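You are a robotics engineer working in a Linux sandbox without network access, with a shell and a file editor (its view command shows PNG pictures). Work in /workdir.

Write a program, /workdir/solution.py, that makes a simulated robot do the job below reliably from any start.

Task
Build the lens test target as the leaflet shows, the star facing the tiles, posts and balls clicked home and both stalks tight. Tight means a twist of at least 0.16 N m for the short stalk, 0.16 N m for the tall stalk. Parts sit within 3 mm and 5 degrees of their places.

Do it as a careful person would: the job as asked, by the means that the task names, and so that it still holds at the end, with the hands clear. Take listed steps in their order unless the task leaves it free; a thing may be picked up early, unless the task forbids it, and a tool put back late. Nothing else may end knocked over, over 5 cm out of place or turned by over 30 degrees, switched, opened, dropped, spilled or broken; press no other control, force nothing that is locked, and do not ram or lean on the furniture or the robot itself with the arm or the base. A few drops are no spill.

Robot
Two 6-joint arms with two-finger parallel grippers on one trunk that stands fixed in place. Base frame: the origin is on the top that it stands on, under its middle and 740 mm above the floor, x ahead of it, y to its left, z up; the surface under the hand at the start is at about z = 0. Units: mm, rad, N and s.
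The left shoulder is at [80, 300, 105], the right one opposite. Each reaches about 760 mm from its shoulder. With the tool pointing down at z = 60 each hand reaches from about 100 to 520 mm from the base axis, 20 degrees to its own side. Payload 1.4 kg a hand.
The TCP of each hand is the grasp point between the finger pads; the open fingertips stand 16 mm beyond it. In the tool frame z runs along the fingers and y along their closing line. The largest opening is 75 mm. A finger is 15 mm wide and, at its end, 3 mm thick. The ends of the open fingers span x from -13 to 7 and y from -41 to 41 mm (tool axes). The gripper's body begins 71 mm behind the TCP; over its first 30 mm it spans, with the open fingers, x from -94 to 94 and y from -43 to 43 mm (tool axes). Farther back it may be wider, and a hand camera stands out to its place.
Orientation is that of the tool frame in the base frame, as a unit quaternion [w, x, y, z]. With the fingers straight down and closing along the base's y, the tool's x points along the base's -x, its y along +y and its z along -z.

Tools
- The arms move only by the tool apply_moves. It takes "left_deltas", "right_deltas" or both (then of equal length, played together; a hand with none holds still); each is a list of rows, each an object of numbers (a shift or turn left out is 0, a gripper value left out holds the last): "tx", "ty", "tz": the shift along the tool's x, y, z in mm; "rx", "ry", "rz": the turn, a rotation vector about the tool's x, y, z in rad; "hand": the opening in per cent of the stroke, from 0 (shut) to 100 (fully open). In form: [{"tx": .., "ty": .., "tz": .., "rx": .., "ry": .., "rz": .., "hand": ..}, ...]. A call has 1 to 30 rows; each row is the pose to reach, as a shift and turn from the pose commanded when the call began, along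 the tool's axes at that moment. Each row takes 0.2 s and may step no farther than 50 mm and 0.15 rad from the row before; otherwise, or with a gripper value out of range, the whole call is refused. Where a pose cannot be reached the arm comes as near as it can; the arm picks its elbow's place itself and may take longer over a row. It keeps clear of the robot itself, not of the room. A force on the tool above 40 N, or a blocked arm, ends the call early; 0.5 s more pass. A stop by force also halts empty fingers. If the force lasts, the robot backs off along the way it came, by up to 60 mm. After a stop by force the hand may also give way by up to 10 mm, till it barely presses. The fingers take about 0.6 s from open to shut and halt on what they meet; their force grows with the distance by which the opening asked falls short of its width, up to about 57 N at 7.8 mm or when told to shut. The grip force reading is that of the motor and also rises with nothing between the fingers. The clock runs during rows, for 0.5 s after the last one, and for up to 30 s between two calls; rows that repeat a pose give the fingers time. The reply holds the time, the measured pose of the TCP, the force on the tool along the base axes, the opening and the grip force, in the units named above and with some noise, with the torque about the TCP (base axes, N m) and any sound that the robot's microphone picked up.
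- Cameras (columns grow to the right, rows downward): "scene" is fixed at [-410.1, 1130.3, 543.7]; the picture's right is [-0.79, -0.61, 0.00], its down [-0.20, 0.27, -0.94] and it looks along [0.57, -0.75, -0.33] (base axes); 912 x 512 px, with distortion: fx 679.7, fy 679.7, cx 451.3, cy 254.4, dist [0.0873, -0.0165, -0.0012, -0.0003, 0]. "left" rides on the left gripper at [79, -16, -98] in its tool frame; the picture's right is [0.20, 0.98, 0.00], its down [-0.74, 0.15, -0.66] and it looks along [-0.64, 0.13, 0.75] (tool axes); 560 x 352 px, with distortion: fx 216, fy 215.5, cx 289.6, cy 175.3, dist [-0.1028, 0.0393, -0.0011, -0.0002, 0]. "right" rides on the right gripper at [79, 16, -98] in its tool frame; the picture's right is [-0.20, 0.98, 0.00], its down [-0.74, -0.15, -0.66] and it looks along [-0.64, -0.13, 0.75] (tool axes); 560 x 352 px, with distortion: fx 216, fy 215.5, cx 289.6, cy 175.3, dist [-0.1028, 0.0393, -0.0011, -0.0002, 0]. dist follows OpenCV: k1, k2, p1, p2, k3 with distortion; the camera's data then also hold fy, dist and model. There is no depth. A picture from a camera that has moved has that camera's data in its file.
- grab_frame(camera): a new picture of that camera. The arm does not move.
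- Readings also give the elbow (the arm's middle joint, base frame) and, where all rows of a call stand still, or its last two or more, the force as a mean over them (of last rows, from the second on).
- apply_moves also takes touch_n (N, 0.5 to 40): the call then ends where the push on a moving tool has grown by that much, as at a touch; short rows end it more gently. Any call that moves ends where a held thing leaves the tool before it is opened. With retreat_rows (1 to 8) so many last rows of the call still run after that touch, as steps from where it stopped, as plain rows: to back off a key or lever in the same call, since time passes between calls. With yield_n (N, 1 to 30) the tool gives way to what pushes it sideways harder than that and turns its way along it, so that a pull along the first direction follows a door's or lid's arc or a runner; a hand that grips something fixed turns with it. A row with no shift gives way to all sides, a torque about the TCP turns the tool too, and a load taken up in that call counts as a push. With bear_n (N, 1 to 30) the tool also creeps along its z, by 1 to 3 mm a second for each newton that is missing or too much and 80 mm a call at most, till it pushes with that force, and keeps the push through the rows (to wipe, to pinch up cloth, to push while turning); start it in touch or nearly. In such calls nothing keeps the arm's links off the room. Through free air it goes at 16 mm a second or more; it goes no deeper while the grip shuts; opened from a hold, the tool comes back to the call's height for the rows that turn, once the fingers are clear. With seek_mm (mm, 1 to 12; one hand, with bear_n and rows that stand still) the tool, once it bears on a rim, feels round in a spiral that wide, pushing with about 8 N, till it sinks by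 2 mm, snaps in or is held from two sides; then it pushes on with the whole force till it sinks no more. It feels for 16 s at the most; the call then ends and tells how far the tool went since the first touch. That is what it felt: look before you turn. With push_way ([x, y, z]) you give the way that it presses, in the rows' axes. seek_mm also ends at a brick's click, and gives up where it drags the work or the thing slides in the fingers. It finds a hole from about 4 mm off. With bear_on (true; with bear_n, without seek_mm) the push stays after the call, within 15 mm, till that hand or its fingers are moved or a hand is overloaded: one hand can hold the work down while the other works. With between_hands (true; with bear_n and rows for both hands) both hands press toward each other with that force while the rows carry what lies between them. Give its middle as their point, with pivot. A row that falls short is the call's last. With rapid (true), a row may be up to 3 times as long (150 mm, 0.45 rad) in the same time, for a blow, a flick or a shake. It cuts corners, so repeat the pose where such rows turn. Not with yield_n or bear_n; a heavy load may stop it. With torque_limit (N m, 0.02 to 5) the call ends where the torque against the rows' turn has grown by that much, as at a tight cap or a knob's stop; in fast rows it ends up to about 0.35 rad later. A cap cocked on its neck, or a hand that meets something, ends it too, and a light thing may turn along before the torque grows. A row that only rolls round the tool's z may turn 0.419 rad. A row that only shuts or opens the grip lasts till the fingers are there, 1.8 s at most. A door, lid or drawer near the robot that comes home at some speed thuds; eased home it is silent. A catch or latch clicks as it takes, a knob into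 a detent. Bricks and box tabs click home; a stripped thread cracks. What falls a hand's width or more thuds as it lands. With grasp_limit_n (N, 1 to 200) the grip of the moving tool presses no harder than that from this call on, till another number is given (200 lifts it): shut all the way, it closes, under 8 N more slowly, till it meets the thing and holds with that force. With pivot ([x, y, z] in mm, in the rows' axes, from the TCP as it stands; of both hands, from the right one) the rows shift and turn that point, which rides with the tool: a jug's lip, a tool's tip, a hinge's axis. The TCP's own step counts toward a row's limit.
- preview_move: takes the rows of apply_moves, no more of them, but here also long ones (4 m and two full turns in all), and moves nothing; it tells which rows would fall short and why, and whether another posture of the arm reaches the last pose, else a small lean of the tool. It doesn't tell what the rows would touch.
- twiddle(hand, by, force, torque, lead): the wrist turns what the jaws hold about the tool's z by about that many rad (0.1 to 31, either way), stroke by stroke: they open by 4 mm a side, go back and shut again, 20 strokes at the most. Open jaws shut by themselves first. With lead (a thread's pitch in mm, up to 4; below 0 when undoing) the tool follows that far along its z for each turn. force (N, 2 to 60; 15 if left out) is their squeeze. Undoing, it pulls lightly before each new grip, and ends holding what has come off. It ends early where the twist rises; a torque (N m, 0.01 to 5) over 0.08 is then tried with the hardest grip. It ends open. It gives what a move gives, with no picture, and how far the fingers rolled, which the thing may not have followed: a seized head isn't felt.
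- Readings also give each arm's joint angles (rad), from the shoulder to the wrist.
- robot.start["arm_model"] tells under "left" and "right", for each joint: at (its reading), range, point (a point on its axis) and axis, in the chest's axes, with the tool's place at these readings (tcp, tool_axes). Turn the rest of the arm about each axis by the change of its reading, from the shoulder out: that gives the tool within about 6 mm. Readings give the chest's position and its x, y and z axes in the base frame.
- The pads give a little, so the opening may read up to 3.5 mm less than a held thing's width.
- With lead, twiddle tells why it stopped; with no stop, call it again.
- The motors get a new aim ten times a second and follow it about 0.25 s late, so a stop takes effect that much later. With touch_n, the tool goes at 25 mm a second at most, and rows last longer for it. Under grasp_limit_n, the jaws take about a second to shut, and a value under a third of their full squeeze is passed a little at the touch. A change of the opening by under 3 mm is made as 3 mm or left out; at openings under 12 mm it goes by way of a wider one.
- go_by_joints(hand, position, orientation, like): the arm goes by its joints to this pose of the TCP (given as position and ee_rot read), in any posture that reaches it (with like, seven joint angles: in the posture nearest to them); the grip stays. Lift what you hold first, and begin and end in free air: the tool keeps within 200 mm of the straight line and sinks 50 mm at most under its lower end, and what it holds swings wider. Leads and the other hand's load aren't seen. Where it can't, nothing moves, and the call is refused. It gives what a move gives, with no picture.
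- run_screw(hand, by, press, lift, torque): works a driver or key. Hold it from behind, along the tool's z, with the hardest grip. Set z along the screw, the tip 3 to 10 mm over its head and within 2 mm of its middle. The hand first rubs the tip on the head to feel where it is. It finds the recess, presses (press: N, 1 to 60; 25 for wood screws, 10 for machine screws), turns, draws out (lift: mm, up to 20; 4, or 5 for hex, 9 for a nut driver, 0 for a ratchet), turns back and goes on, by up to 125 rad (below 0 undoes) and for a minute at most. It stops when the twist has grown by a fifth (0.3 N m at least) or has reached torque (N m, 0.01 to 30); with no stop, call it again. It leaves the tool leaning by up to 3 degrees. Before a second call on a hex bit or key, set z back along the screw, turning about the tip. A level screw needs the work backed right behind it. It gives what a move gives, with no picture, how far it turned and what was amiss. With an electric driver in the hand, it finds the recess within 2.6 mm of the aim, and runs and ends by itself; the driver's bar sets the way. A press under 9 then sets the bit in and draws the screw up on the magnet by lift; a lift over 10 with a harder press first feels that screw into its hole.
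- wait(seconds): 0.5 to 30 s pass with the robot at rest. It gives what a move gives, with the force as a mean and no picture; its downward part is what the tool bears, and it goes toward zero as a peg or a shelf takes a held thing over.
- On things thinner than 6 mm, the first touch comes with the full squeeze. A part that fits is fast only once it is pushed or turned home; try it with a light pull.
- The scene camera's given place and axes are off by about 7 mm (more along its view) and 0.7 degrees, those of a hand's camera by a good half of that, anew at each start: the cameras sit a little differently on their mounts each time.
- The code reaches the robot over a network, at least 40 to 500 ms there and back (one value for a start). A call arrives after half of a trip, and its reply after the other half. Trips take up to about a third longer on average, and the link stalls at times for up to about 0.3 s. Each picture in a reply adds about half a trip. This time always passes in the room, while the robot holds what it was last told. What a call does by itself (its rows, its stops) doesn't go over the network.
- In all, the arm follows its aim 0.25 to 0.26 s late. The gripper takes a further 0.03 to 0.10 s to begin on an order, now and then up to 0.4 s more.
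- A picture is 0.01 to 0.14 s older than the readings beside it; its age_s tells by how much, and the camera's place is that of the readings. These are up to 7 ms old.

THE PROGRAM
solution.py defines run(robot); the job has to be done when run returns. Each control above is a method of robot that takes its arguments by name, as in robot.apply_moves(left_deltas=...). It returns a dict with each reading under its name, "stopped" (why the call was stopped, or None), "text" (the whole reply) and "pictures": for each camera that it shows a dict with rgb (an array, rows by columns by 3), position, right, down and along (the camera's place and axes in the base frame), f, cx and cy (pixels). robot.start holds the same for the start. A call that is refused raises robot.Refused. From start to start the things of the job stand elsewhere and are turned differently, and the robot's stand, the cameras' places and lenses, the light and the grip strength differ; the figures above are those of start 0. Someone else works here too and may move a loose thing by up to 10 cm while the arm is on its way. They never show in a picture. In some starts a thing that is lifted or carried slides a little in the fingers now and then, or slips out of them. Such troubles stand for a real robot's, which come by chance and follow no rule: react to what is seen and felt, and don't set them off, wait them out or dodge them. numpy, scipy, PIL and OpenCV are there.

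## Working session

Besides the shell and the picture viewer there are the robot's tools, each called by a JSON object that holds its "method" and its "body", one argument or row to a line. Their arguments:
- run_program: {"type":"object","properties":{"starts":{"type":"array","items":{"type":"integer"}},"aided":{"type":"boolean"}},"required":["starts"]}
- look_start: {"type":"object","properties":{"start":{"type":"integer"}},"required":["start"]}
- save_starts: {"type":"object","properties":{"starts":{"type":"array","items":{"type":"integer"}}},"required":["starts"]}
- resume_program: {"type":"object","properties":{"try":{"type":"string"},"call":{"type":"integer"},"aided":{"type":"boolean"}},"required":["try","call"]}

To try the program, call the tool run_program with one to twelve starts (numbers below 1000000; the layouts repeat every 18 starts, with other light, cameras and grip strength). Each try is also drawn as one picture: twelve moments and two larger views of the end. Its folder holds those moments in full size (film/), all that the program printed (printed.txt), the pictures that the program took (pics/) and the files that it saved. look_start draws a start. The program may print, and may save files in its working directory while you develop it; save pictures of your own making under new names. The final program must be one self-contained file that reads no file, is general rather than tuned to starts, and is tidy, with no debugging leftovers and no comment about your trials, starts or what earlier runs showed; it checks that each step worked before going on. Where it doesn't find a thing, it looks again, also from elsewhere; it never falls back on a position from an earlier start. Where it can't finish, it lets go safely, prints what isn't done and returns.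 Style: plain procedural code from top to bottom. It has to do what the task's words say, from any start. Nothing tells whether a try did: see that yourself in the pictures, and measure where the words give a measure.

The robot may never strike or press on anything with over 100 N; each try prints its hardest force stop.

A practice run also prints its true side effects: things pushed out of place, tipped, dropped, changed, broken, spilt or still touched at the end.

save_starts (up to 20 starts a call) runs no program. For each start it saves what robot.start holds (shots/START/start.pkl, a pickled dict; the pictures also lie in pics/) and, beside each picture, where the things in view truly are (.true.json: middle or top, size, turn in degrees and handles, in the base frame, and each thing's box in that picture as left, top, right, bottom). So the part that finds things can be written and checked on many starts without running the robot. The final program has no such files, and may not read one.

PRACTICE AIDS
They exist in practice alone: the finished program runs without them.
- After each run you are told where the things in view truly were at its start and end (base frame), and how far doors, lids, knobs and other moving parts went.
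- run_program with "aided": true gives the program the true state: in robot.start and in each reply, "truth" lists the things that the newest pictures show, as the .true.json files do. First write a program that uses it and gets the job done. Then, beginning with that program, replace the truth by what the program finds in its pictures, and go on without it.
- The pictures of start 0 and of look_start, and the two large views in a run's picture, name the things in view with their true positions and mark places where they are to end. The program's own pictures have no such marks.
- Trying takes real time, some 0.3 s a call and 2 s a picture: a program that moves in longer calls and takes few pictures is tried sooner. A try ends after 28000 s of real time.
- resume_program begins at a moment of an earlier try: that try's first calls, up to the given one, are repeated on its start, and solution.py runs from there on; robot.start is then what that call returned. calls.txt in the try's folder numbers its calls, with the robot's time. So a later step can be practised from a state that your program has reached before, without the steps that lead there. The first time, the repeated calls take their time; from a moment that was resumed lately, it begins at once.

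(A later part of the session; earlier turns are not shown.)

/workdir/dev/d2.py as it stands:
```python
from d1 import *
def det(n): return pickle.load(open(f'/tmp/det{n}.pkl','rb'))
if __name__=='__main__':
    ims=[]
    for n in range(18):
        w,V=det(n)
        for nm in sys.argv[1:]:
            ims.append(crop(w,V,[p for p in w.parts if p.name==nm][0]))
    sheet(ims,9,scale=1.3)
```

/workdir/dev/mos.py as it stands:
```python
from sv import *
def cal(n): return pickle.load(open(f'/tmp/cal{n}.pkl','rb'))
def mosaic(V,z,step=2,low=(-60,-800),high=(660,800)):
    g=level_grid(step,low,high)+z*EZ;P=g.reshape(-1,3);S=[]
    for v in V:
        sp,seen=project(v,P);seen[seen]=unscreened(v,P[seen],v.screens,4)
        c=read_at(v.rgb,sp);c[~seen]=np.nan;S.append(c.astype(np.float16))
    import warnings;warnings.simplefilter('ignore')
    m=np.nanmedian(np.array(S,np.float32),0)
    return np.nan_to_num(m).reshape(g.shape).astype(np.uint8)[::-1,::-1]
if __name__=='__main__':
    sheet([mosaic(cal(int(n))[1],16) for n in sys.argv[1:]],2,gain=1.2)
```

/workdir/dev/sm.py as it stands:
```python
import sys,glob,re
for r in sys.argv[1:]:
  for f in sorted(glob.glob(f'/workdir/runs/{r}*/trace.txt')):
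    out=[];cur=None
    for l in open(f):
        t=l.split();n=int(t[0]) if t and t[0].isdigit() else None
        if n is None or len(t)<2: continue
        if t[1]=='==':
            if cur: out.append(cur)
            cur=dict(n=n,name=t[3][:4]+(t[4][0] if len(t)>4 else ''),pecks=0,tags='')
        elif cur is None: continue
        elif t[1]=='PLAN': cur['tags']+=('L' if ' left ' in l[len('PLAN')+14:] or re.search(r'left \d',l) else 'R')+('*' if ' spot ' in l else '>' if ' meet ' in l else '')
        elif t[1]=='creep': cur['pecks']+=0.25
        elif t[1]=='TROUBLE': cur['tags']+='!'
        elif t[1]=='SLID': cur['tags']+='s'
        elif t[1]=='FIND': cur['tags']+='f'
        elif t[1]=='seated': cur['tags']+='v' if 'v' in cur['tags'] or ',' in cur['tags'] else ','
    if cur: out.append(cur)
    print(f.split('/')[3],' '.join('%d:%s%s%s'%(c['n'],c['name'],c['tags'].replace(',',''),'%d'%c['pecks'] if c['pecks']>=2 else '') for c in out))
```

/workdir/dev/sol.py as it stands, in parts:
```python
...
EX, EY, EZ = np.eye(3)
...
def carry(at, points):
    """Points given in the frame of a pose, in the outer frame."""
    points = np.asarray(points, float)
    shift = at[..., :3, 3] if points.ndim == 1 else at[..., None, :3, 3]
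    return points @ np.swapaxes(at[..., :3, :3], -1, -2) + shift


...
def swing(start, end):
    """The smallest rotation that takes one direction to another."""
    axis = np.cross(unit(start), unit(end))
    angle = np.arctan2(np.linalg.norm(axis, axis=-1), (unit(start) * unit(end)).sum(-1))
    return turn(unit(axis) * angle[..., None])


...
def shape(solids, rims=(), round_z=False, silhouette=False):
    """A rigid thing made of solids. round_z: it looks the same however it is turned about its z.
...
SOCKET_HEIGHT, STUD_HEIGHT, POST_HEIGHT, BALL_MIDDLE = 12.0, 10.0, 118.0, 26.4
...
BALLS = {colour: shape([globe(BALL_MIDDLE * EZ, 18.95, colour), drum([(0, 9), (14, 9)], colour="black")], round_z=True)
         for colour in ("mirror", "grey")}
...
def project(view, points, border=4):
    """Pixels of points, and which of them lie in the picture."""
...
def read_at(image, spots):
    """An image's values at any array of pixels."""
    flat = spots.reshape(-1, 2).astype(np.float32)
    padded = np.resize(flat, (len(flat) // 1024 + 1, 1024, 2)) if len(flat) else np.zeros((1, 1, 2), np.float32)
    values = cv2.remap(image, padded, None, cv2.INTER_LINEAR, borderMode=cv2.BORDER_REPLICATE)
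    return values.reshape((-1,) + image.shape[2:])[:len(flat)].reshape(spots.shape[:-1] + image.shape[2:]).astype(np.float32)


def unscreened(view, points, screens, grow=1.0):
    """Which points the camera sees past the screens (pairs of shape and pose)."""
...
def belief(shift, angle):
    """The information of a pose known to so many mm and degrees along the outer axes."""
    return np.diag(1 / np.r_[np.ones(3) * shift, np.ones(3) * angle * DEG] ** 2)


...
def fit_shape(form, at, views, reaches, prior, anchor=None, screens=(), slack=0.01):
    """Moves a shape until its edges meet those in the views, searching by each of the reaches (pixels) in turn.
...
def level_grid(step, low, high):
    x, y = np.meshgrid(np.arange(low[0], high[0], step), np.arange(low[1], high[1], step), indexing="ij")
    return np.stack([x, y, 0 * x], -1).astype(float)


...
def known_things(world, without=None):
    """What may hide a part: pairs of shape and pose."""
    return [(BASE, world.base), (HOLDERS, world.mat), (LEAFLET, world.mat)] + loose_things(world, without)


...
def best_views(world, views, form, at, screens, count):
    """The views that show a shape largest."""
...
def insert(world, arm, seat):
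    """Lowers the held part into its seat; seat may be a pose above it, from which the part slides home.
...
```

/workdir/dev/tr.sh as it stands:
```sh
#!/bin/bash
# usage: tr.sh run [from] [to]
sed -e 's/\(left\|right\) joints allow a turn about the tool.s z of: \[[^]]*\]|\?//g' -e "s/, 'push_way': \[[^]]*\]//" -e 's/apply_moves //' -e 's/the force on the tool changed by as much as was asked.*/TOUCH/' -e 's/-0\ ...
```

View /workdir/runs/027_start21/film.png

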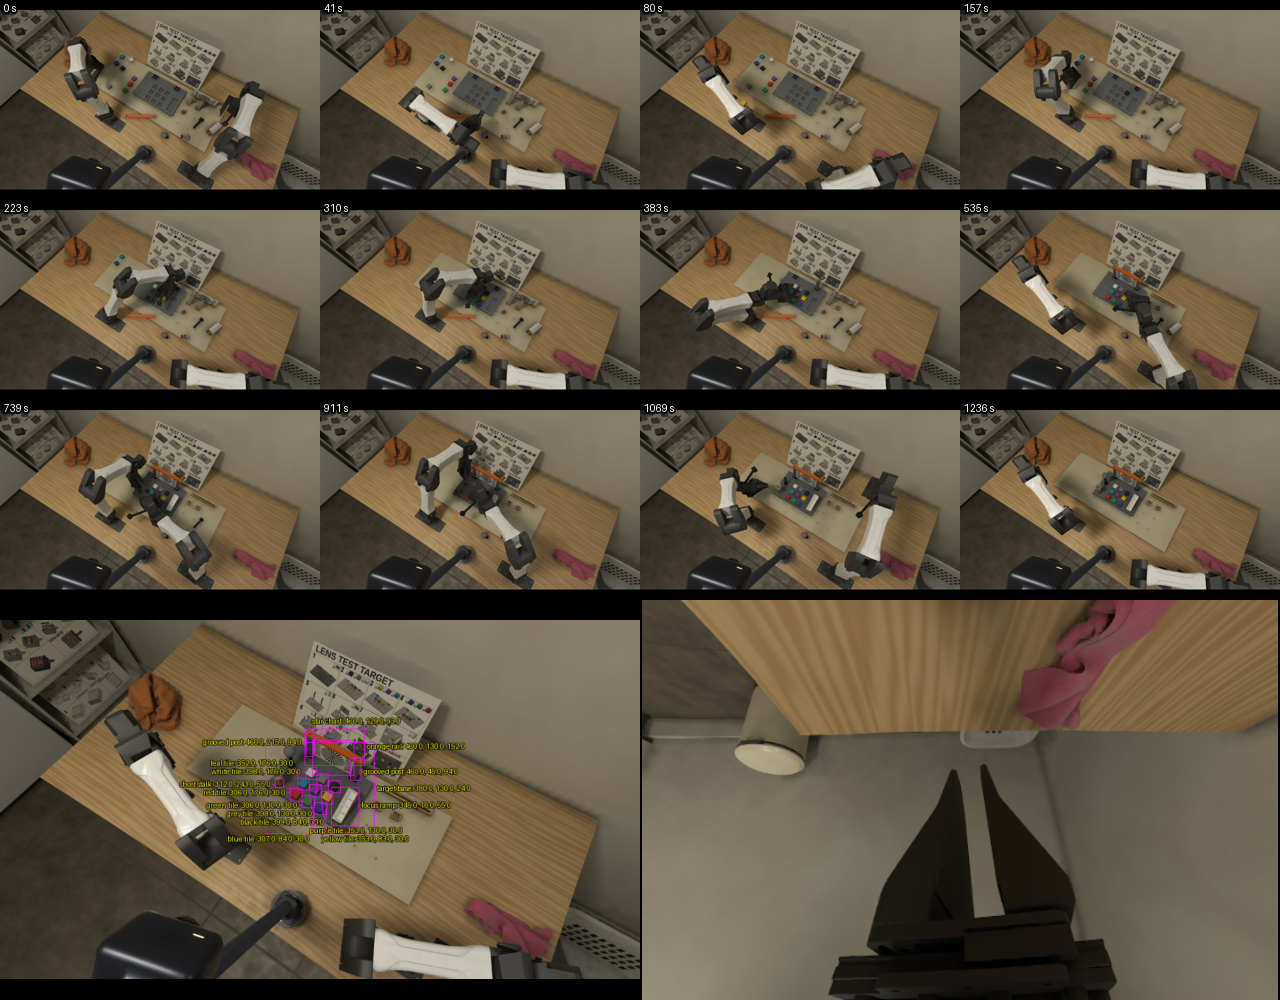

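```bash
cd /workdir/dev; python3 sm.py 027; ls /workdir/runs/027_start21 /workdir/runs/027_start21/film
```

```text
027_start21 51:blactL 70:greytL 89:whittLs 111:yelltL 130:purptL 149:tealtL 168:bluetL 189:greetL 208:redtL 227:righpR 254:leftpLs3 294:starcR 321:railL 351:rampR* 366:rampR 390:shorsL 465:tallsR> 591:mirrbR 627:greybL! 629:greybfLvvvvvvvvvvvv4 711:end
027_start23 51:blactL 72:greytL 91:whittL 112:yelltL7 190:purptL 211:tealtL 230:bluetL 249:greetL 270:redtL 289:righpR 317:leftpRs 346:starcR>s 395:railR 421:rampR* 436:rampR! 440:rampfR 472:shorsL* 488:shorsL 646:tallsR> 925:mirrbR 963:greybRvvvvvvvvvvvv2 1022:end
027_start24 51:blactL 70:greytL 90:whittL 111:yelltL 131:purptL 150:tealtL! 153:tealtfL 187:bluetL 207:greetL 226:redtL 245:righpR 272:leftpRs5 329:starcR> 375:railL! 382:railfR 416:rampR 440:shorsR>s 528:tallsL* 545:tallsL 655:mirrbR 692:greybRvvvvvvvvvvvv 741:end
027_start25 51:blactL 72:greytL 92:whittL 112:yelltL 131:purptL 151:tealtL 171:bluetL 192:greetL 213:redtL 234:righpRs5 323:leftpL! 334:leftp 341:leftpL 368:starcR! 385:starcffR>2 493:railL! 499:railfL 536:rampR! 539:rampfR 570:shorsR>s 659:tallsR>s!16 791:talls 800:tallsL 923:mirrbLv!2 990:mirrb! 1013:mirrb! 1039:mirrb! 1065:mirrb! 1089:mirrb! 1117:mirrb! 1143:mirrb! 1171:mirrb! 1200:mirrb! 1226:end
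/workdir/runs/027_start21:
calls.pkl
calls.txt
film
film.png
pics
printed.txt
replies.txt
solution.py
trace.txt
v
w

/workdir/runs/027_start21/film:
00_0s.png
01_41s.png
02_80s.png
03_157s.png
04_223s.png
05_310s.png
06_383s.png
07_535s.png
08_739s.png
09_911s.png
10_1069s.png
11_1236s.png
```

```bash
cd /workdir/dev; cat > endv.py <<'E'
import sys,glob,cv2,numpy as np
rows=[]
for r in sys.argv[1:]:
    for d in sorted(glob.glob(f'/workdir/runs/{r}*/')):
        fs=sorted(glob.glob(d+'pics/*.png')+glob.glob(d+'pics/*.jpg'),key=lambda f:int(f.split('/')[-1].split('_')[0]))
        fs=[f for f in fs if 'scene' not in f][-4:]
        ims=[cv2.resize(cv2.imread(f)[20:250,110:450],None,fx=1.15,fy=1.15) for f in fs]
        im=np.hstack(ims);cv2.putText(im,d.split('/')[-2],(3,14),0,0.5,(0,255,255),1);rows.append(im)
cv2.imwrite('/tmp/a.png',np.vstack(rows))
E
ls /workdir/runs/027_start21/pics | tail -3; python3 endv.py 027; W=170 ./tr.sh 027_start25 923 1040 | grep -v settle | cut -c1-200
```

```text
761_left.png
764_left.json
764_left.png
923 == saved mirror ball
923 PLAN mirror ball left 0.43 direct [-1.8 0.1 30.1] [0.6 0 -0.8]
926 spot mirror ball 0.24 0.83 [-2.5 1.5 -0.7 -0.2 -0.1 0.6] <v172>
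928    > {'touch_n': 12} F [0.6 1.8 1.0] w 54.20 
931 in hand 0.89 41 [0.1 -0.6 0.4 0.1 0 0] free 0.91 [-1.3 -0.8 0.3 0.3 0.6 -2.9] <v173>
936 base 0.72 360 [2.9 -1.3 0.9 -0.2 -0.3 0.2] <v174>
936 base 0.70 378 [-0.1 -0.9 -0.2 -0.2 0.2 0.1] <v175>
936 in hand 0.70 88 [0.1 0.2 0 0.1 0 0] free 0.72 [-0.1 1.6 0 3.3 0.3 -0.1] <v176>
936 witness <v177>
937   creep [0.4 0.5 -3.6 0 0.1 0]
938   creep [-0.2 0.2 -2.5 -0.2 0.1 0.1]
939   creep [-0.9 -0.3 -3.0 0.1 0.2 0]
940   creep [0.2 0 -10.9 -0.2 0 0.2]
941 over [3.7 0.6 6.7 0.1 -1.7 0.1] F [-7.6 -1.5 11.1] -> 10.49
944 base 0.71 375 [2.4 -1.8 0.9 -0.4 -0.2 0.1] <v178>
944 base 0.69 377 [-0.2 -0.7 -0.1 -0.1 0.1 0.1] <v179>
944 in hand 0.75 89 [-2.9 -0.4 0.4 -1.1 6.1 0] free 0.77 [-3.6 2.9 0.5 6.2 7.6 -0.1] <v180>
944 witness <v181>
945   creep [3.1 0.2 -1.8 -0.2 -0.9 0.1]
946   creep [1.2 -1.3 -0.8 0 -0.6 0.1]
947   creep [1.1 -1.6 -2.3 -0.5 -0.2 -0.3]
948   creep [-0.4 0.7 -10.4 0.1 0.3 -0.2]
949 over [1.1 -0.1 2.0 -0.1 -0.3 0.1] F [-3.3 -3.9 1.9] -> 1.99
950 over [1.3 0.4 0.8 -0.3 -0.5 0.1] F [-10.8 -2.9 9.7] -> 4.00
951   press 5 [-6.6 -0.2 9.1] joints off [3.9 -5.9 1.3 -11.6 5.7 -11.2] trim [11.6 -5.7 11.2] lead 13.04
952   press 10 [1.5 0.3 8.8] joints off [0.4 -7.5 1.0 -12.3 2.7 -4.3] trim [23.9 -8.5 15.4] lead 27.83
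953 over [1.0 -0.5 1.3 -0.1 -0.2 0] F [-1.3 0 -1.7] -> 1.26
954 over [1.0 -0.5 1.3 -0.1 -0.2 0.1] F [-1.0 -1.0 -0.8] -> 1.28
958 base 0.70 375 [1.3 -3.3 1.0 -0.4 -0.1 -0.2] <v182>
958 base 0.69 337 [-0.5 -0.4 -0.1 -0.2 0.2 0] <v183>
958 seated mirror ball 0.80 118 free 0.79 [-0.1 0.7 0.5 4.6 0.5 0] <v184>
958 approach left 0.20 [0.2 -0.2 -0.9]
960 get clear 1
963 base 0.79 404 [2.0 -0.9 0.1 0.1 -0.2 0] <v185>
967   press 4 [-2.0 0.7 7.8] joints off [6.0 -1.5 -11.2 6.2 -5.5 -3.8] trim [-6.2 5.5 3.8] lead 6.57
968   press 8 [-0.5 0 14.0] joints off [5.9 -10.3 -6.8 7.0 -1.8 -3.9] trim [-13.2 7.3 7.7] lead 11.71
969   press 12 [-2.2 -0.2 13.4] joints off [9.6 -3.2 -8.1 6.7 -2.1 -2.6] trim [-19.9 9.3 10.3] lead 16.60
970   press 16 [-1.2 -1.2 18.3] joints off [9.2 -5.4 -7.0 11.2 0 -0.3] trim [-31.1 9.3 10.5] lead 21.53
971   press 20 [-1.1 1.7 22.4] joints off [2.4 -1.8 -6.4 16.5 3.9 4.6] trim [-47.6 5.4 5.9] lead 25.42
972   press 24 [-2.9 1.3 24.2] joints off [1.6 -1.5 -6.9 19.1 4.2 1.3] trim [-66.6 1.2 4.7] lead 28.11
973   press 28 [-0.9 0.9 33.1] joints off [3.4 -5.9 -4.3 15.4 3.5 -1.4] trim [-82.1 -2.3 6.1] lead 30.26
974   press 32 [-1.5 0.7 32.4] joints off [6.6 0.5 -11.5 20.6 1.8 -2.7] trim [-102.7 -4.0 8.7] lead 33.20
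975    > {} F [-1.6 1.6 15.0] w 12.40 stops so far: 1, the hardest at 40 N|stopped in row 4 (left hand): the force on the tool passed its limit at 40 N (the readings are 
975   press 36 [-1.6 1.6 15.0] joints off [1.9 -10.7 -20.2 -3.9 4.6 -1.0] trim [-98.8 -8.6 9.7] lead 35.06
976    > {} F [-2.3 2.3 -3.8] w 12.00 stops so far: 1, the hardest at 40 N
977    > {} F [2.8 0.3 3.2] w 12.00 stops so far: 1, the hardest at 40 N
979    > {} F [-1.2 -1.6 -0.9] w 12.00 stops so far: 1, the hardest at 40 N
981    > {} F [0.3 -1.4 0.8] w 12.00 stops so far: 1, the hardest at 40 N
982    > {} F [-3.0 -1.1 -2.0] w 12.40 stops so far: 1, the hardest at 40 N
983    > {} F [-1.4 -2.0 1.7] w 12.40 stops so far: 1, the hardest at 40 N
985    > {} F [0.3 1.6 0.3] w 12.40 stops so far: 1, the hardest at 40 N
986    > {} F [1.1 2.0 0.6] w 12.40 stops so far: 1, the hardest at 40 N
988    > {} F [3.0 6.7 2.6] w 12.40 stops so far: 1, the hardest at 40 N
989    > {} F [2.3 4.5 3.1] w 12.40 stops so far: 1, the hardest at 40 N
990 base 0.74 397 [2.4 -1.2 0.7 0 -0.3 0] <v186>
990 base 0.75 628 [2.6 -1.9 0.7 -0.2 -0.1 0.1] <v187>
990 base 0.69 286 [0.9 -0.6 -0.1 -0.2 0.1 0.1] <v188>
990 base 0.80 313 [1.1 -1.1 -0.7 -0.2 0.1 -0.1] <v189>
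990 base 0.76 281 [-0.1 -0.9 0.2 -0.1 0 0.2] <v190>
990 seated mirror ball 0.75 351 free 0.73 [0.2 -0.1 0.6 -0.1 -0.3 0] <v191>
990 TROUBLE mirror ball the mirror ball does not click home
990 == saved mirror ball
990 approach left 0.19 [0.2 -0.3 -0.9]
991    > {} F [4.0 0.5 3.5] w 12.40 stops so far: 1, the hardest at 40 N
992    > {} F [1.0 -0.7 2.7] w 12.40 stops so far: 1, the hardest at 40 N
993    > {} F [-2.8 1.3 -2.6] w 12.00 stops so far: 1, the hardest at 40 N
994 base 0.71 578 [2.0 -2.4 0.8 -0.2 0 0] <v192>
995    > {} F [0.0 1.8 1.9] w 12.00 stops so far: 1, the hardest at 40 N
996    > {} F [-1.2 -0.3 2.7] w 12.00 stops so far: 1, the hardest at 40 N
997    > {} F [0.3 -0.1 12.4] w 12.00 stops so far: 1, the hardest at 40 N
998    > {} F [-3.5 1.9 11.7] w 12.00 stops so far: 1, the hardest at 40 N
998   press 4 [-3.5 1.9 11.7] joints off [-0.9 -2.0 -6.7 3.5 4.8 0.7] trim [-3.5 -4.8 -0.7] lead 6.37
999    > {} F [-2.8 1.5 12.4] w 12.00 stops so far: 1, the hardest at 40 N
999   press 8 [-2.8 1.5 12.4] joints off [-3.5 1.9 -5.7 2.1 4.3 0.3] trim [-5.6 -9.1 -1.0] lead 11.86
1000    > {} F [-0.1 0.4 21.1] w 12.00 stops so far: 1, the hardest at 40 N
1000   press 12 [-0.1 0.4 21.1] joints off [-0.2 -3.4 -2.7 -0.4 3.6 -0.1] trim [-5.2 -12.7 -0.9] lead 17.64
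1001    > {} F [-1.5 1.3 21.7] w 12.00 stops so far: 1, the hardest at 40 N
1001   press 16 [-1.5 1.3 21.7] joints off [-6.4 4.6 -6.9 7.5 5.9 1.1] trim [-12.7 -18.6 -1.9] lead 23.96
1002    > {} F [-1.2 0.1 21.4] w 12.00 stops so far: 1, the hardest at 40 N
1002   press 20 [-1.2 0.1 21.4] joints off [0.6 -1.0 -3.2 8.8 5.6 -1.9] trim [-21.6 -24.2 -0.1] lead 28.44
1003    > {} F [-2.3 1.4 26.6] w 12.00 stops so far: 1, the hardest at 40 N
1003   press 24 [-2.3 1.4 26.6] joints off [1.2 2.1 -5.4 11.6 3.1 -6.5] trim [-33.2 -27.3 6.4] lead 32.63
1004    > {} F [1.1 1.4 36.5] w 12.00 stops so far: 1, the hardest at 40 N
1004   press 28 [1.1 1.4 36.5] joints off [-6.4 -3.0 -3.4 7.2 9.0 -1.0] trim [-40.4 -36.3 7.4] lead 36.23
1005    > {} F [-2.8 -0.7 -2.9] w 12.00 stops so far: 1, the hardest at 40 N
1006    > {} F [0.5 -1.4 2.4] w 12.00 stops so far: 1, the hardest at 40 N
1008    > {} F [-1.4 0.4 -4.4] w 12.00 stops so far: 1, the hardest at 40 N
1010    > {} F [0.5 -0.5 1.1] w 12.00 stops so far: 1, the hardest at 40 N
1012    > {} F [1.8 1.9 -0.1] w 12.00 stops so far: 1, the hardest at 40 N
1013 base 0.72 562 [3.4 -1.1 0.5 0 -0.2 0.1] <v193>
1013 base 0.70 394 [1.8 -1.1 0 -0.1 -0.1 0.1] <v194>
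1013 base 0.71 488 [1.6 -2.0 0 -0.1 -0.1 -0.1] <v195>
1013 base 0.70 588 [1.6 -2.9 0.9 -0.1 -0.1 -0.3] <v196>
1013 seated mirror ball 0.76 275 free 0.73 [0.1 0 0.7 0.1 0.2 0] <v197>
1013 TROUBLE mirror ball the mirror ball does not click home
1013 == saved mirror ball
1013 approach left 0.21 [0.1 -0.3 -0.9]
1014    > {} F [-2.5 1.1 -2.4] w 12.00 stops so far: 1, the hardest at 40 N
1015 base 0.71 551 [2.1 -3.2 0.8 -0.3 -0.1 -0.2] <v198>
1016    > {} F [0.0 1.3 2.6] w 12.00 stops so far: 1, the hardest at 40 N
1017    > {} F [0.7 -0.6 -0.2] w 12.00 stops so far: 1, the hardest at 40 N
1018    > {} F [-0.4 -0.7 11.8] w 11.60 stops so far: 1, the hardest at 40 N
1019    > {} F [-2.6 2.0 13.7] w 11.80 stops so far: 1, the hardest at 40 N
1019   press 4 [-2.6 2.0 13.7] joints off [3.2 -10.6 0.3 -6.1 -2.2 2.4] trim [6.1 2.2 -2.4] lead 5.94
1020    > {} F [-2.3 1.4 15.4] w 11.80 stops so far: 1, the hardest at 40 N
1020   press 8 [-2.3 1.4 15.4] joints off [2.2 -6.4 -0.2 -6.4 -0.5 3.3] trim [12.5 2.8 -5.7] lead 13.26
1021    > {} F [-1.7 -0.2 21.0] w 11.80 stops so far: 1, the hardest at 40 N
1021   press 12 [-1.7 -0.2 21.0] joints off [-0.9 -9.0 4.3 -5.6 1.0 2.4] trim [18.1 1.8 -8.1] lead 20.54
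1022    > {} F [-0.9 -0.7 21.7] w 12.00 stops so far: 1, the hardest at 40 N
1022   press 16 [-0.9 -0.7 21.7] joints off [5.7 -9.3 2.7 3.9 0.5 -3.3] trim [14.2 1.3 -4.8] lead 27.58
1023    > {} F [0.5 0.9 28.7] w 12.00 stops so far: 1, the hardest at 40 N
1023   press 20 [0.5 0.9 28.7] joints off [0.5 -11.0 2.2 12.8 9.0 -3.2] trim [1.3 -7.6 -1.6] lead 32.50
1024    > {} F [-2.9 2.2 32.4] w 12.00 stops so far: 1, the hardest at 40 N
1024   press 24 [-2.9 2.2 32.4] joints off [0.7 -9.7 0.5 15.9 9.3 0.7] trim [-14.6 -17.0 -2.3] lead 35.21
1025    > {} F [-1.6 1.5 14.4] w 12.00 stops so far: 2, the hardest at 40 N|stopped in row 4 (left hand): the force on the tool passed its limit at 40 N (the readings are
1025   press 28 [-1.6 1.5 14.4] joints off [0.5 -21.0 -8.7 -9.9 1.8 2.8] trim [-4.7 -18.8 -5.2] lead 37.19
1026    > {} F [-4.7 1.0 -3.8] w 12.00 stops so far: 2, the hardest at 40 N
1027    > {} F [1.8 0.3 1.7] w 12.00 stops so far: 2, the hardest at 40 N
1029    > {} F [0.4 -0.1 2.4] w 12.00 stops so far: 2, the hardest at 40 N
1031    > {} F [1.7 0.9 2.6] w 12.00 stops so far: 2, the hardest at 40 N
1032    > {} F [-3.5 -0.7 -3.3] w 12.40 stops so far: 2, the hardest at 40 N
1033    > {} F [-1.5 -6.5 -4.0] w 12.40 stops so far: 2, the hardest at 40 N
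1035    > {} F [0.0 4.1 -0.2] w 12.40 stops so far: 2, the hardest at 40 N
1037    > {} F [1.9 4.8 1.4] w 12.40 stops so far: 2, the hardest at 40 N
1038    > {} F [2.8 2.9 0.3] w 12.40 stops so far: 2, the hardest at 40 N
1039 base 0.69 468 [2.1 -1.6 0.5 -0.1 -0.2 0.1] <v199>
1039 base 0.66 412 [3.9 -0.6 0.8 -0.2 -0.6 0] <v200>
1039 base 0.80 276 [1.3 -2.2 -0.8 -0.3 0.1 -0.1] <v201>
1039 base 0.71 318 [-0.5 0.4 0.4 0 0.1 0.1] <v202>
1039 base 0.75 359 [0.5 -0.2 0.7 0.1 0.2 0] <v203>
1039 seated mirror ball 0.85 355 free 0.81 [0.1 -0.3 0.7 0 -0.3 0] <v204>
1039 TROUBLE mirror ball the mirror ball does not click home
1039 == saved mirror ball
1039 approach left 0.21 [0.2 -0.2 -0.9]
1040    > {} F [-0.8 0.6 -1.4] w 12.40 stops so far: 2, the hardest at 40 N
```

View /tmp/a.png

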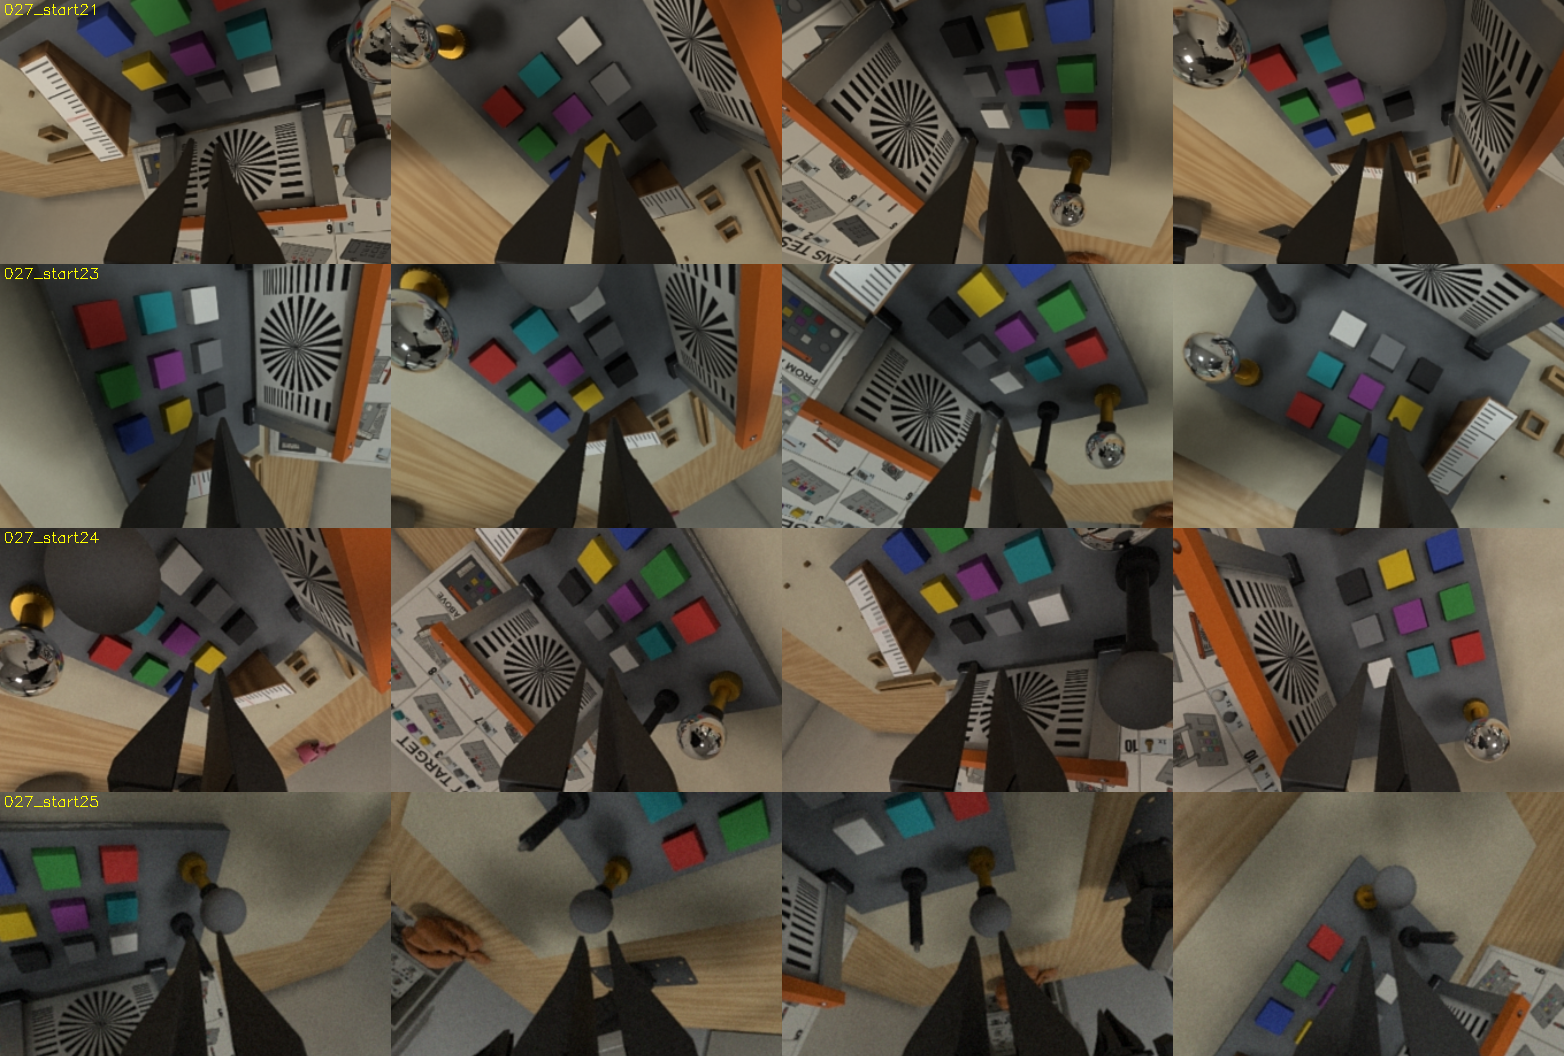

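```bash
cd /workdir/dev; grep -h "found\|spot .*ball" ../runs/027_start25/trace.txt | cut -c1-110 | head -24; echo; grep -h "found .*ball\|spot .*ball" ../runs/027_start2[134]/trace.txt ../runs/02[56]*/trace.txt | cut -c1-110; echo; grep -h "found ramp\|spot ramp" ../runs/027*/trace.txt | cut -c1-120; cat ../src/40_vision.py | sed -n 1,75p
```

```text
51 found right post 0.18 [370.8 -190.3 7.9]
51 found left post 0.19 [372.5 -125.7 8.1]
51 found star chart 0.41 [437.7 -193.3 8.0]
51 found ramp 0.26 [263.7 -302.7 2.7]
51 found rail 0.67 [153.4 69.0 8.4]
51 found black tile 0.75 [444.0 345.1 6.8]
51 found grey tile 0.62 [281.2 478.5 9.6]
51 found white tile 0.57 [165.7 212.3 8.5]
51 found yellow tile 0.80 [212.1 396.7 7.5]
51 found purple tile 0.79 [381.2 281.5 7.6]
51 found teal tile 0.78 [252.0 264.5 6.6]
51 found blue tile 0.79 [306.4 283.3 6.7]
51 found green tile 0.81 [352.2 375.3 7.1]
51 found red tile 0.77 [339.5 439.1 8.1]
51 found short stalk 0.55 [276.8 -148.5 22.4]
51 found tall stalk 0.52 [235.8 -231.0 18.9]
51 found mirror ball 0.35 [147.8 -89.7 19.6]
51 found grey ball 0.09 [156.4 -86.6 11.9]
393 found star chart 0.18 [429.2 -191.8 6.1]
393 found star chart 0.06 [418.5 -201.0 10.2]
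434 found star chart 0.22 [428.6 -190.2 8.2]
509 found rail 0.85 [151.2 70.5 8.8]
547 found ramp 0.30 [257.1 -300.7 4.0]
926 spot mirror ball 0.24 0.83 [-2.5 1.5 -0.7 -0.2 -0.1 0.6] <v172>

51 found mirror ball 0.38 [199.5 -129.7 16.3]
51 found grey ball 0.44 [150.1 -44.2 -7.0]
594 spot mirror ball 0.28 0.75 [0.7 -0.6 -0.1 -0.3 -0.1 0.1] <v124>
629 spot grey ball 0.07 0.18 [2.1 4.6 -0.6 0.0 -0.0 -0.0] <v134>
639 found grey ball 0.52 [147.9 -63.6 24.3]
643 spot grey ball 0.25 0.78 [-0.4 -0.9 0.3 -1.4 -0.3 -1.8] <v135>
51 found mirror ball 0.46 [248.2 -178.4 17.2]
51 found grey ball 0.50 [243.8 -271.4 19.9]
928 spot mirror ball 0.44 0.90 [-0.5 -0.4 -0.5 0.1 0.1 -0.2] <v136>
966 spot grey ball 0.43 0.89 [-0.0 -1.2 -0.5 -0.0 -0.1 -0.3] <v146>
51 found mirror ball 0.49 [136.3 -184.3 10.9]
51 found grey ball 0.65 [212.0 -351.5 20.1]
658 spot mirror ball 0.48 0.93 [0.2 -0.4 -0.2 -0.0 0.0 0.0] <v133>
695 spot grey ball 0.65 0.97 [-0.1 0.3 -0.2 -0.1 -0.0 0.2] <v143>
465 spot mirror ball 0.39 0.82 [-1.6 -0.2 -0.3 -0.1 -0.3 0.0] <v25>
492 spot grey ball 0.36 0.84 [-0.6 0.2 -0.3 -0.3 -0.0 -0.2] <v33>
52 found mirror ball 0.39 [262.6 -201.7 17.8]
52 found grey ball 0.00 0.00
724 spot mirror ball 0.37 0.88 [-2.6 -0.7 -0.1 0.0 1.0 -0.3] <v141>
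883 spot mirror ball 0.37 0.87 [-2.1 1.3 -0.7 -0.2 -0.1 0.5] <v168>
1054 spot mirror ball 0.39 0.92 [-0.1 -0.2 -0.6 -0.4 0.4 -0.6] <v195>
1208 spot mirror ball 0.27 0.77 [-0.5 2.7 -0.4 -0.4 -0.1 0.6] <v222>
1407 spot mirror ball 0.07 0.27 [-0.4 -1.3 -0.0 -0.6 0.6 3.5] <v249>
53 found mirror ball 0.48 [309.1 -221.2 17.0]
53 found grey ball 0.65 [170.8 -296.8 12.6]
51 found mirror ball 0.36 [267.9 -498.3 19.7]
51 found grey ball 0.07 [229.6 696.5 6.7]
52 found mirror ball 0.39 [211.3 -385.0 18.9]
52 found grey ball 0.56 [218.5 -233.7 19.9]

51 found ramp 0.27 [347.6 -275.6 5.0]
354 spot ramp 0.31 0.82 [-1.8 -0.6 -1.6 0.1 0.4 0.4] <v89>
370 spot ramp 0.26 0.62 [-0.1 -2.7 -0.3 -0.2 0.3 -0.5] <v92>
51 found ramp 0.31 [337.4 -327.5 4.8]
424 spot ramp 0.36 0.85 [-0.2 0.0 -2.0 -0.2 0.4 -0.1] <v97>
440 spot ramp 0.13 0.36 [-2.3 -0.2 1.3 -0.1 0.8 -0.9] <v100>
449 found ramp 0.31 [322.6 -262.3 10.1]
451 spot ramp 0.31 0.86 [-0.7 -1.1 -1.6 -0.7 -1.0 0.7] <v101>
51 found ramp 0.32 [352.3 -388.7 5.1]
420 spot ramp 0.34 0.91 [-1.4 -0.9 -1.7 -0.9 -0.7 0.2] <v98>
51 found ramp 0.26 [263.7 -302.7 2.7]
539 spot ramp 0.15 0.46 [1.7 1.5 -1.2 -0.0 -1.7 0.7] <v109>
547 found ramp 0.30 [257.1 -300.7 4.0]
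549 spot ramp 0.27 0.71 [-1.2 -1.0 -1.9 0.4 0.2 0.4] <v110>
# ---------------------------------------------------------------- fitting shapes to pictures

def make_view(picture):
    axes = np.array([picture["right"], picture["down"], picture["along"]]).T
    return Record(rgb=np.asarray(picture["rgb"], np.uint8), at=pose(picture["position"], Rotation.from_matrix(axes).as_matrix()),
                  lens=np.array([picture["f"], picture.get("fy", picture["f"]), picture["cx"], picture["cy"]], float),
                  bend=np.asarray(picture.get("dist", np.zeros(5)), float), screens=[])


def pixels(view, flat):
    """Pixels of points on the camera's plane at distance 1."""
    k1, k2, p1, p2, k3 = view.bend
    x, y = flat[..., 0], flat[..., 1]
    square = x * x + y * y
    gain = 1 + square * (k1 + square * (k2 + square * k3)) + 2 * (p1 * y + p2 * x)
    return np.stack([x * gain + p2 * square, y * gain + p1 * square], -1) * view.lens[:2] + view.lens[2:]


def project(view, points, border=4):
    """Pixels of points, and which of them lie in the picture."""
    local = (points - view.at[:3, 3]) @ view.at[:3, :3]
    flat = np.clip(local[..., :2] / np.maximum(local[..., 2:], 1), -2, 2)
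    spots = pixels(view, flat)
    size = np.array(view.rgb.shape[1::-1])
    return spots, (local[..., 2] > 15) & ((spots > border) & (spots < size - 1 - border)).all(-1)


def read_at(image, spots):
    """An image's values at any array of pixels."""
    flat = spots.reshape(-1, 2).astype(np.float32)
    padded = np.resize(flat, (len(flat) // 1024 + 1, 1024, 2)) if len(flat) else np.zeros((1, 1, 2), np.float32)
    values = cv2.remap(image, padded, None, cv2.INTER_LINEAR, borderMode=cv2.BORDER_REPLICATE)
    return values.reshape((-1,) + image.shape[2:])[:len(flat)].reshape(spots.shape[:-1] + image.shape[2:]).astype(np.float32)


def unscreened(view, points, screens, grow=1.0):
    """Which points the camera sees past the screens (pairs of shape and pose)."""
    seen = np.ones(len(points), bool)
    for form, at in screens if len(points) else ():
        back = inverse(at)
        seen &= ~screened(form, carry(back, view.at[:3, 3]), carry(back, points), grow)
    return seen


def seen_edges(view, form, at, screens=()):
    """The edge points of a shape that a view should show, in the shape's frame."""
    eye = carry(inverse(at), view.at[:3, 3])
    points, ways, shades, contour = outline(form, eye, view.lens[0])
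    keep = np.flatnonzero(project(view, carry(at, points))[1])
    if len(form.solids) > 1 and len(keep):
        keep = keep[~screened(form, eye, eye + (points[keep] - eye) * (3 if form.silhouette else 1), -0.25)]
    keep = keep[unscreened(view, carry(at, points[keep]), view.screens + list(screens))]
    return points[keep], ways[keep], shades[keep], contour[keep]


def find_edges(view, points, ways, shades, reach):
    """Searches across each expected edge. Gives the normal of the plane through the camera and the edge found,
    scaled so that it measures pixels, and a weight for how clear that edge is."""
    rot, focal = view.at[:3, :3], view.lens[0]
    local, ways = (points - view.at[:3, 3]) @ rot, ways @ rot
    flat = local[:, :2] / local[:, 2:]
    along = unit(ways[:, :2] - flat * ways[:, 2:])
    across = np.c_[-along[:, 1], along[:, 0]]
    offsets = np.arange(-reach - 1.5, reach + 1.51, 0.5)
    grid = across[:, None, None] * offsets[:, None, None] + along[:, None, None] * np.array([-1.2, 0, 1.2])[:, None]
    profile = read_at(view.rgb, pixels(view, flat[:, None, None] + grid / focal)).mean(2)
    slope = (profile[:, 4:] + profile[:, 3:-1] - profile[:, 1:-3] - profile[:, :-4]) / 2
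    strength = np.where(shades[:, None] != 0, np.maximum(slope.mean(2) * shades[:, None], 0), np.sqrt((slope ** 2).mean(2)))
    middle, offsets = strength[:, 1:-1], offsets[3:-3]
    merit = ((middle >= strength[:, :-2]) & (middle > strength[:, 2:])) * np.sqrt(middle) * np.exp(-(offsets / reach) ** 2 / 1.3)
    best, index = merit.argmax(1), np.arange(len(points))
    before, peak, after = (strength[index, best + k] for k in range(3))
    found = offsets[best] + np.clip(0.25 * (before - after) / np.minimum(before - 2 * peak + after, -1e-6), -0.5, 0.5)
    normals = np.c_[across, -(across * flat).sum(1) - found / focal] * focal / local[:, 2:]
    return normals @ rot.T, (merit.max(1) > 0) * np.clip((peak - 2.5) / 7, 0, 1)
```

```bash
cd /workdir/dev; sed -n 76,140p ../src/40_vision.py; grep -n "def tints" -A32 ../src/72_base.py | head -60; cat d1.py | head -30
```

```text
def belief(shift, angle):
    """The information of a pose known to so many mm and degrees along the outer axes."""
    return np.diag(1 / np.r_[np.ones(3) * shift, np.ones(3) * angle * DEG] ** 2)


def carried_over(lever):
    """Turns a small step of a pose into the step at a point that lies a lever away."""
    return np.block([[np.eye(3), np.cross(lever, np.eye(3))], [np.zeros((3, 3)), np.eye(3)]])


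EDGE_NOISE = 0.7


def fit_shape(form, at, views, reaches, prior, anchor=None, screens=(), slack=0.01):
    """Moves a shape until its edges meet those in the views, searching by each of the reaches (pixels) in turn.

    The prior ties its middle to the anchor (its first pose, if none is given); slack is how far each camera may lie off.
    The result holds the pose, the information won, the number of edge points in view and the share that was met."""
    anchor = at if anchor is None else anchor
    offsets = np.zeros((len(views), 3))
    result = Record(at=at, info=np.zeros((6, 6)), count=0, support=0.0)
    for reach in reaches:
        looks = []
        for view, offset in zip(views, offsets):
            points, ways, shades, _ = seen_edges(view, form, shifted(at, offset), screens)
            if len(points) > 3:
                normals, weights = find_edges(view, carry(at, points) + offset, ways @ at[:3, :3].T, shades, reach)
                looks.append((points, normals, normals @ view.at[:3, 3], weights, offset))
        if not looks:
            return result
        if form.round_z:
            axis = np.r_[0, 0, 0, at[:3, 2]]
            anchor = pose(anchor[:3, 3], swing(at[:3, 2], anchor[:3, 2]) @ at[:3, :3])
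        for _ in range(3):
            lever = carried_over(at[:3, :3] @ form.centre)
            tie = lever.T @ prior @ lever + (1e8 * np.outer(axis, axis) if form.round_z else 0)
            pull = lever.T @ prior @ gap(anchor @ pose(form.centre), at @ pose(form.centre))
            info, met, updates = 0, [], []
            for points, normals, levels, weights, offset in looks:
                levers = points @ at[:3, :3].T
                misses = ((levers + at[:3, 3] + offset) * normals).sum(1) - levels
                slopes = np.c_[normals, np.cross(levers, normals)]
                trusted = slopes.T * weights / (1 + (2.5 * misses / reach) ** 2) ** 2 / EDGE_NOISE ** 2
                own, push = trusted @ slopes, -trusted @ misses
                give = np.linalg.inv(own[:3, :3] + np.eye(3) / slack ** 2)
                free = give @ (push[:3] - offset / slack ** 2)
                info, pull = info + own - own[:, :3] @ give @ own[:3], pull + push - own[:, :3] @ free
                met.extend(weights * np.exp(-(misses / 0.9) ** 2))
                updates.append((offset, free, give @ own[:3]))
            step = np.linalg.solve(info + tie, pull)
            at = nudge(at, step)
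            for offset, free, coupling in updates:
                offset += free - coupling @ step
        result = Record(at=at, info=info, count=len(met), support=np.mean(met))
    return result


def fits(form, starts, views, reaches, prior, anchor=None, screens=()):
    """The best supported of the fits from several first poses."""
    results = [fit_shape(form, at, views, reaches, prior, anchor, screens) for at in starts]
    return max(results, key=lambda result: result.support)
24:def tints(view, white=(0, 0), screens=()):
25-    """A picture as brightness against the table, redness and blueness against the white, and roughness.
26-    It holds NaN where the robot or the screens hide the table."""
27-    height, width = view.rgb.shape[:2]
28-    spots = np.stack(np.meshgrid(np.arange(1.5, width, 4), np.arange(1.5, height, 4)), -1)
29-    flat = (spots - view.lens[2:]) / view.lens[:2]
30-    for _ in range(4):
31-        flat = flat + 0.8 * (spots - pixels(view, flat)) / view.lens[:2]
32-    rays = np.dstack([flat, np.ones(flat.shape[:2])]).reshape(-1, 3) @ view.at[:3, :3].T
33-    ground = view.at[:3, 3] + rays * view.at[2, 3] / np.maximum(-rays[:, 2:], 0.1)
34-    clear = unscreened(view, ground, view.screens + list(screens), 2).reshape(spots.shape[:2])
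35-    table = clear & (np.abs(ground - [280, 0, 0]) < [340, 760, 1]).all(1).reshape(clear.shape)
36-    red, green, blue = cv2.split(np.log(cv2.GaussianBlur(view.rgb.astype(np.float32), (0, 0), 0.8) + 3))
37-    level = np.percentile(green[2::4, 2::4][table if table.any() else ~table], 65)
38-    rough = cv2.blur(np.abs(green - cv2.blur(green, (5, 5))), (5, 5))
39-    image = np.dstack([green - level, red - green - white[0], blue - green - white[1], rough]).astype(np.float32)
40-    image[cv2.resize(clear.astype(np.float32), (width, height)) < 0.9] = np.nan
41-    return image
42-
43-
44:def tints_at(view, image, points):
45-    spots, inside = project(view, points, 1)
46-    return np.where(inside[..., None], read_at(image, spots), np.nan)
47-
48-
49-def mean_seen(values, least=0.3):
50-    """The mean over the first axis of all that is not NaN."""
51-    return np.nansum(values, 0) / (np.isfinite(values).sum(0) + least)
52-
53-
54-def swept(field, points, values, yaw, step):
55-    """For each cell of a level field, the sum of the values times the field at the points round it."""
56-    cells = np.round(points[:, :2] @ turn(yaw * EZ)[:2, :2].T / step).astype(int)
57-    half = np.abs(cells).max()
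58-    kernel = np.zeros((2 * half + 1, 2 * half + 1), np.float32)
59-    np.add.at(kernel, tuple((cells + half).T), values)
60-    return cv2.filter2D(field.astype(np.float32), -1, kernel, borderType=cv2.BORDER_CONSTANT)
61-
62-
63-def plate_likeness(image):
64-    """The plate is darker and less red than the table and the mat."""
65-    return np.clip(-2 * (image[..., :1] + image[..., 1:2]), 0, 1)
66-
67-
68-def guess_base(views):
69-    """The place of the plate, as far as uncalibrated views tell it."""
70-    grid = level_grid(6, (60, -660), (660, 660)) + BASE_TOP * EZ
71-    dark = mean_seen(np.array([plate_likeness(tints_at(view, tints(view), grid))[..., 0] for view in views]))
72-    patch = level_grid(3, (-135, -185), (136, 186)).reshape(-1, 3)
73-    inside = (np.abs(patch[:, :2]) < BASE.high[:2]).all(1)
74-    yaws = np.arange(-40, 41, 4) * DEG
75-    scores = np.array([swept(dark, patch, np.where(inside, 1 / inside.sum(), -1 / (~inside).sum()), yaw, 6) for yaw in yaws])
76-    yaw, i, j = np.unravel_index(scores.argmax(), scores.shape)
from mos import *
import time
def crop(w,V,p):
    vs=best_views(w,V,p.form,p.at,known_things(w,p),1)
    if not vs: return np.zeros((160,160,3),np.uint8)
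    v=vs[0];h=int(np.clip(1.1*p.form.radius*216/np.linalg.norm(v.at[:3,3]-carry(p.at,p.form.centre))+6,20,170))
    return cv2.resize(overlay(v,[(p.form,p.at)],z=2,around=carry(p.at,p.form.centre),half=h),(160,160),interpolation=cv2.INTER_AREA if h>40 else cv2.INTER_CUBIC)
if __name__=='__main__':
  for n in map(int,sys.argv[1:]):
    w,V=cal(n);t=time.time();w.parts=new_parts();T=truth(n);out=[]
    for p in w.parts:
        if p.name in HOLDER_PLACES:
            p.at=w.base@pose((*HOLDER_PLACES[p.name],MAT_TOP-BASE_TOP))
    for p in w.parts:
        if p.name in HOLDER_PLACES:
            r=appraise(w,p,[p.at@spin(EY,a*DEG) for a in((-4,4) if p.kind=='chart' else (0,))],V);p.at=r.at;p.r=r
    for a in w.arms.values():
        a.sightings=[]
        for v in V:
            if v.hand==a.name: sight_base(w,a,v)
        calibrate(a)
    for v in V: aim_view(w.arms[v.hand],v)
    for kind in('post','chart','ramp','rail','tile','stalk','ball'):
        if kind not in('post','chart','rail'): C=tint_map(w,V,(-30,-780),(600,780),known_things(w))
        for p in w.parts:
            if p.kind==kind:
                c=[p.at] if p.at is not None else candidates(C,p)
                p.r=r=appraise(w,p,c,V);p.at=getattr(r,'at',None)
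                if p.at is None: out.append(p.name+' MISSING');continue
                c=carry(p.at,p.form.centre);d=[np.array(tt['centre'])-c for tt in T if p.name.split()[-1] in tt['name'] and (p.name in tt['name'] or p.kind=='post')]
```

```bash
cd /workdir/dev; export OMP_NUM_THREADS=1; cat > b0.py <<'E'
from d2 import *
def sheen(view,at,screens):
    centre=carry(at,BALL_MIDDLE*EZ)
    flat=level_grid(2,(-14,-14),(14.1,14.1)).reshape(-1,3);flat=flat[np.linalg.norm(flat,axis=1)<14]
    local=flat+np.sqrt(19**2-(flat**2).sum(1))[:,None]*EZ
    pts=centre+local@swing(EZ,view.at[:3,3]-centre).T
    spots,inside=project(view,pts)
    keep=inside&unscreened(view,pts,view.screens+screens+[(shape(BALLS['grey'].solids[1:]),at)],2)
    if keep.mean()<0.6: return None
    val=np.log(read_at(view.rgb,spots[keep])+3)
    A=np.c_[local,np.ones(len(local))][keep]
    res=val-A@np.linalg.lstsq(A,val,rcond=None)[0]
    return np.median(np.abs(res.mean(1))),np.abs(res.mean(1)).mean(),np.linalg.norm(view.at[:3,3]-centre)
if __name__=='__main__':
  for n in range(18):
    w,V=det(n);out=[]
    for p in w.parts[-2:]:
        if p.at is None: out.append('none');continue
        sc=known_things(w,p);vs=best_views(w,V,p.form,p.at,sc,4);r=[]
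        for v in vs:
            f=fit_shape(p.form,p.at,[v],(5,3,2),belief(2,2),None,sc)
            s=sheen(v,f.at,sc)
            if s: r.append('%3d/%3d@%3d'%(1000*s[0],1000*s[1],s[2]))
        out.append(' '.join(r).ljust(48))
    print('%2d'%n,' | '.join(out))
E
python3 - <<'E'
import sys;sys.path.insert(0,'.')
import pickle,__main__
E
python3 b0.py 2>&1 | tail -20
```

```text
Traceback (most recent call last):
  File "/workdir/dev/b0.py", line 19, in <module>
    sc=known_things(w,p);vs=best_views(w,V,p.form,p.at,sc,4);r=[]
  File "/workdir/dev/sol.py", line 1217, in known_things
    return [(BASE, world.base), (HOLDERS, world.mat), (LEAFLET, world.mat)] + loose_things(world, without)
                                          ^^^^^^^^^
AttributeError: 'types.SimpleNamespace' object has no attribute 'mat'
```

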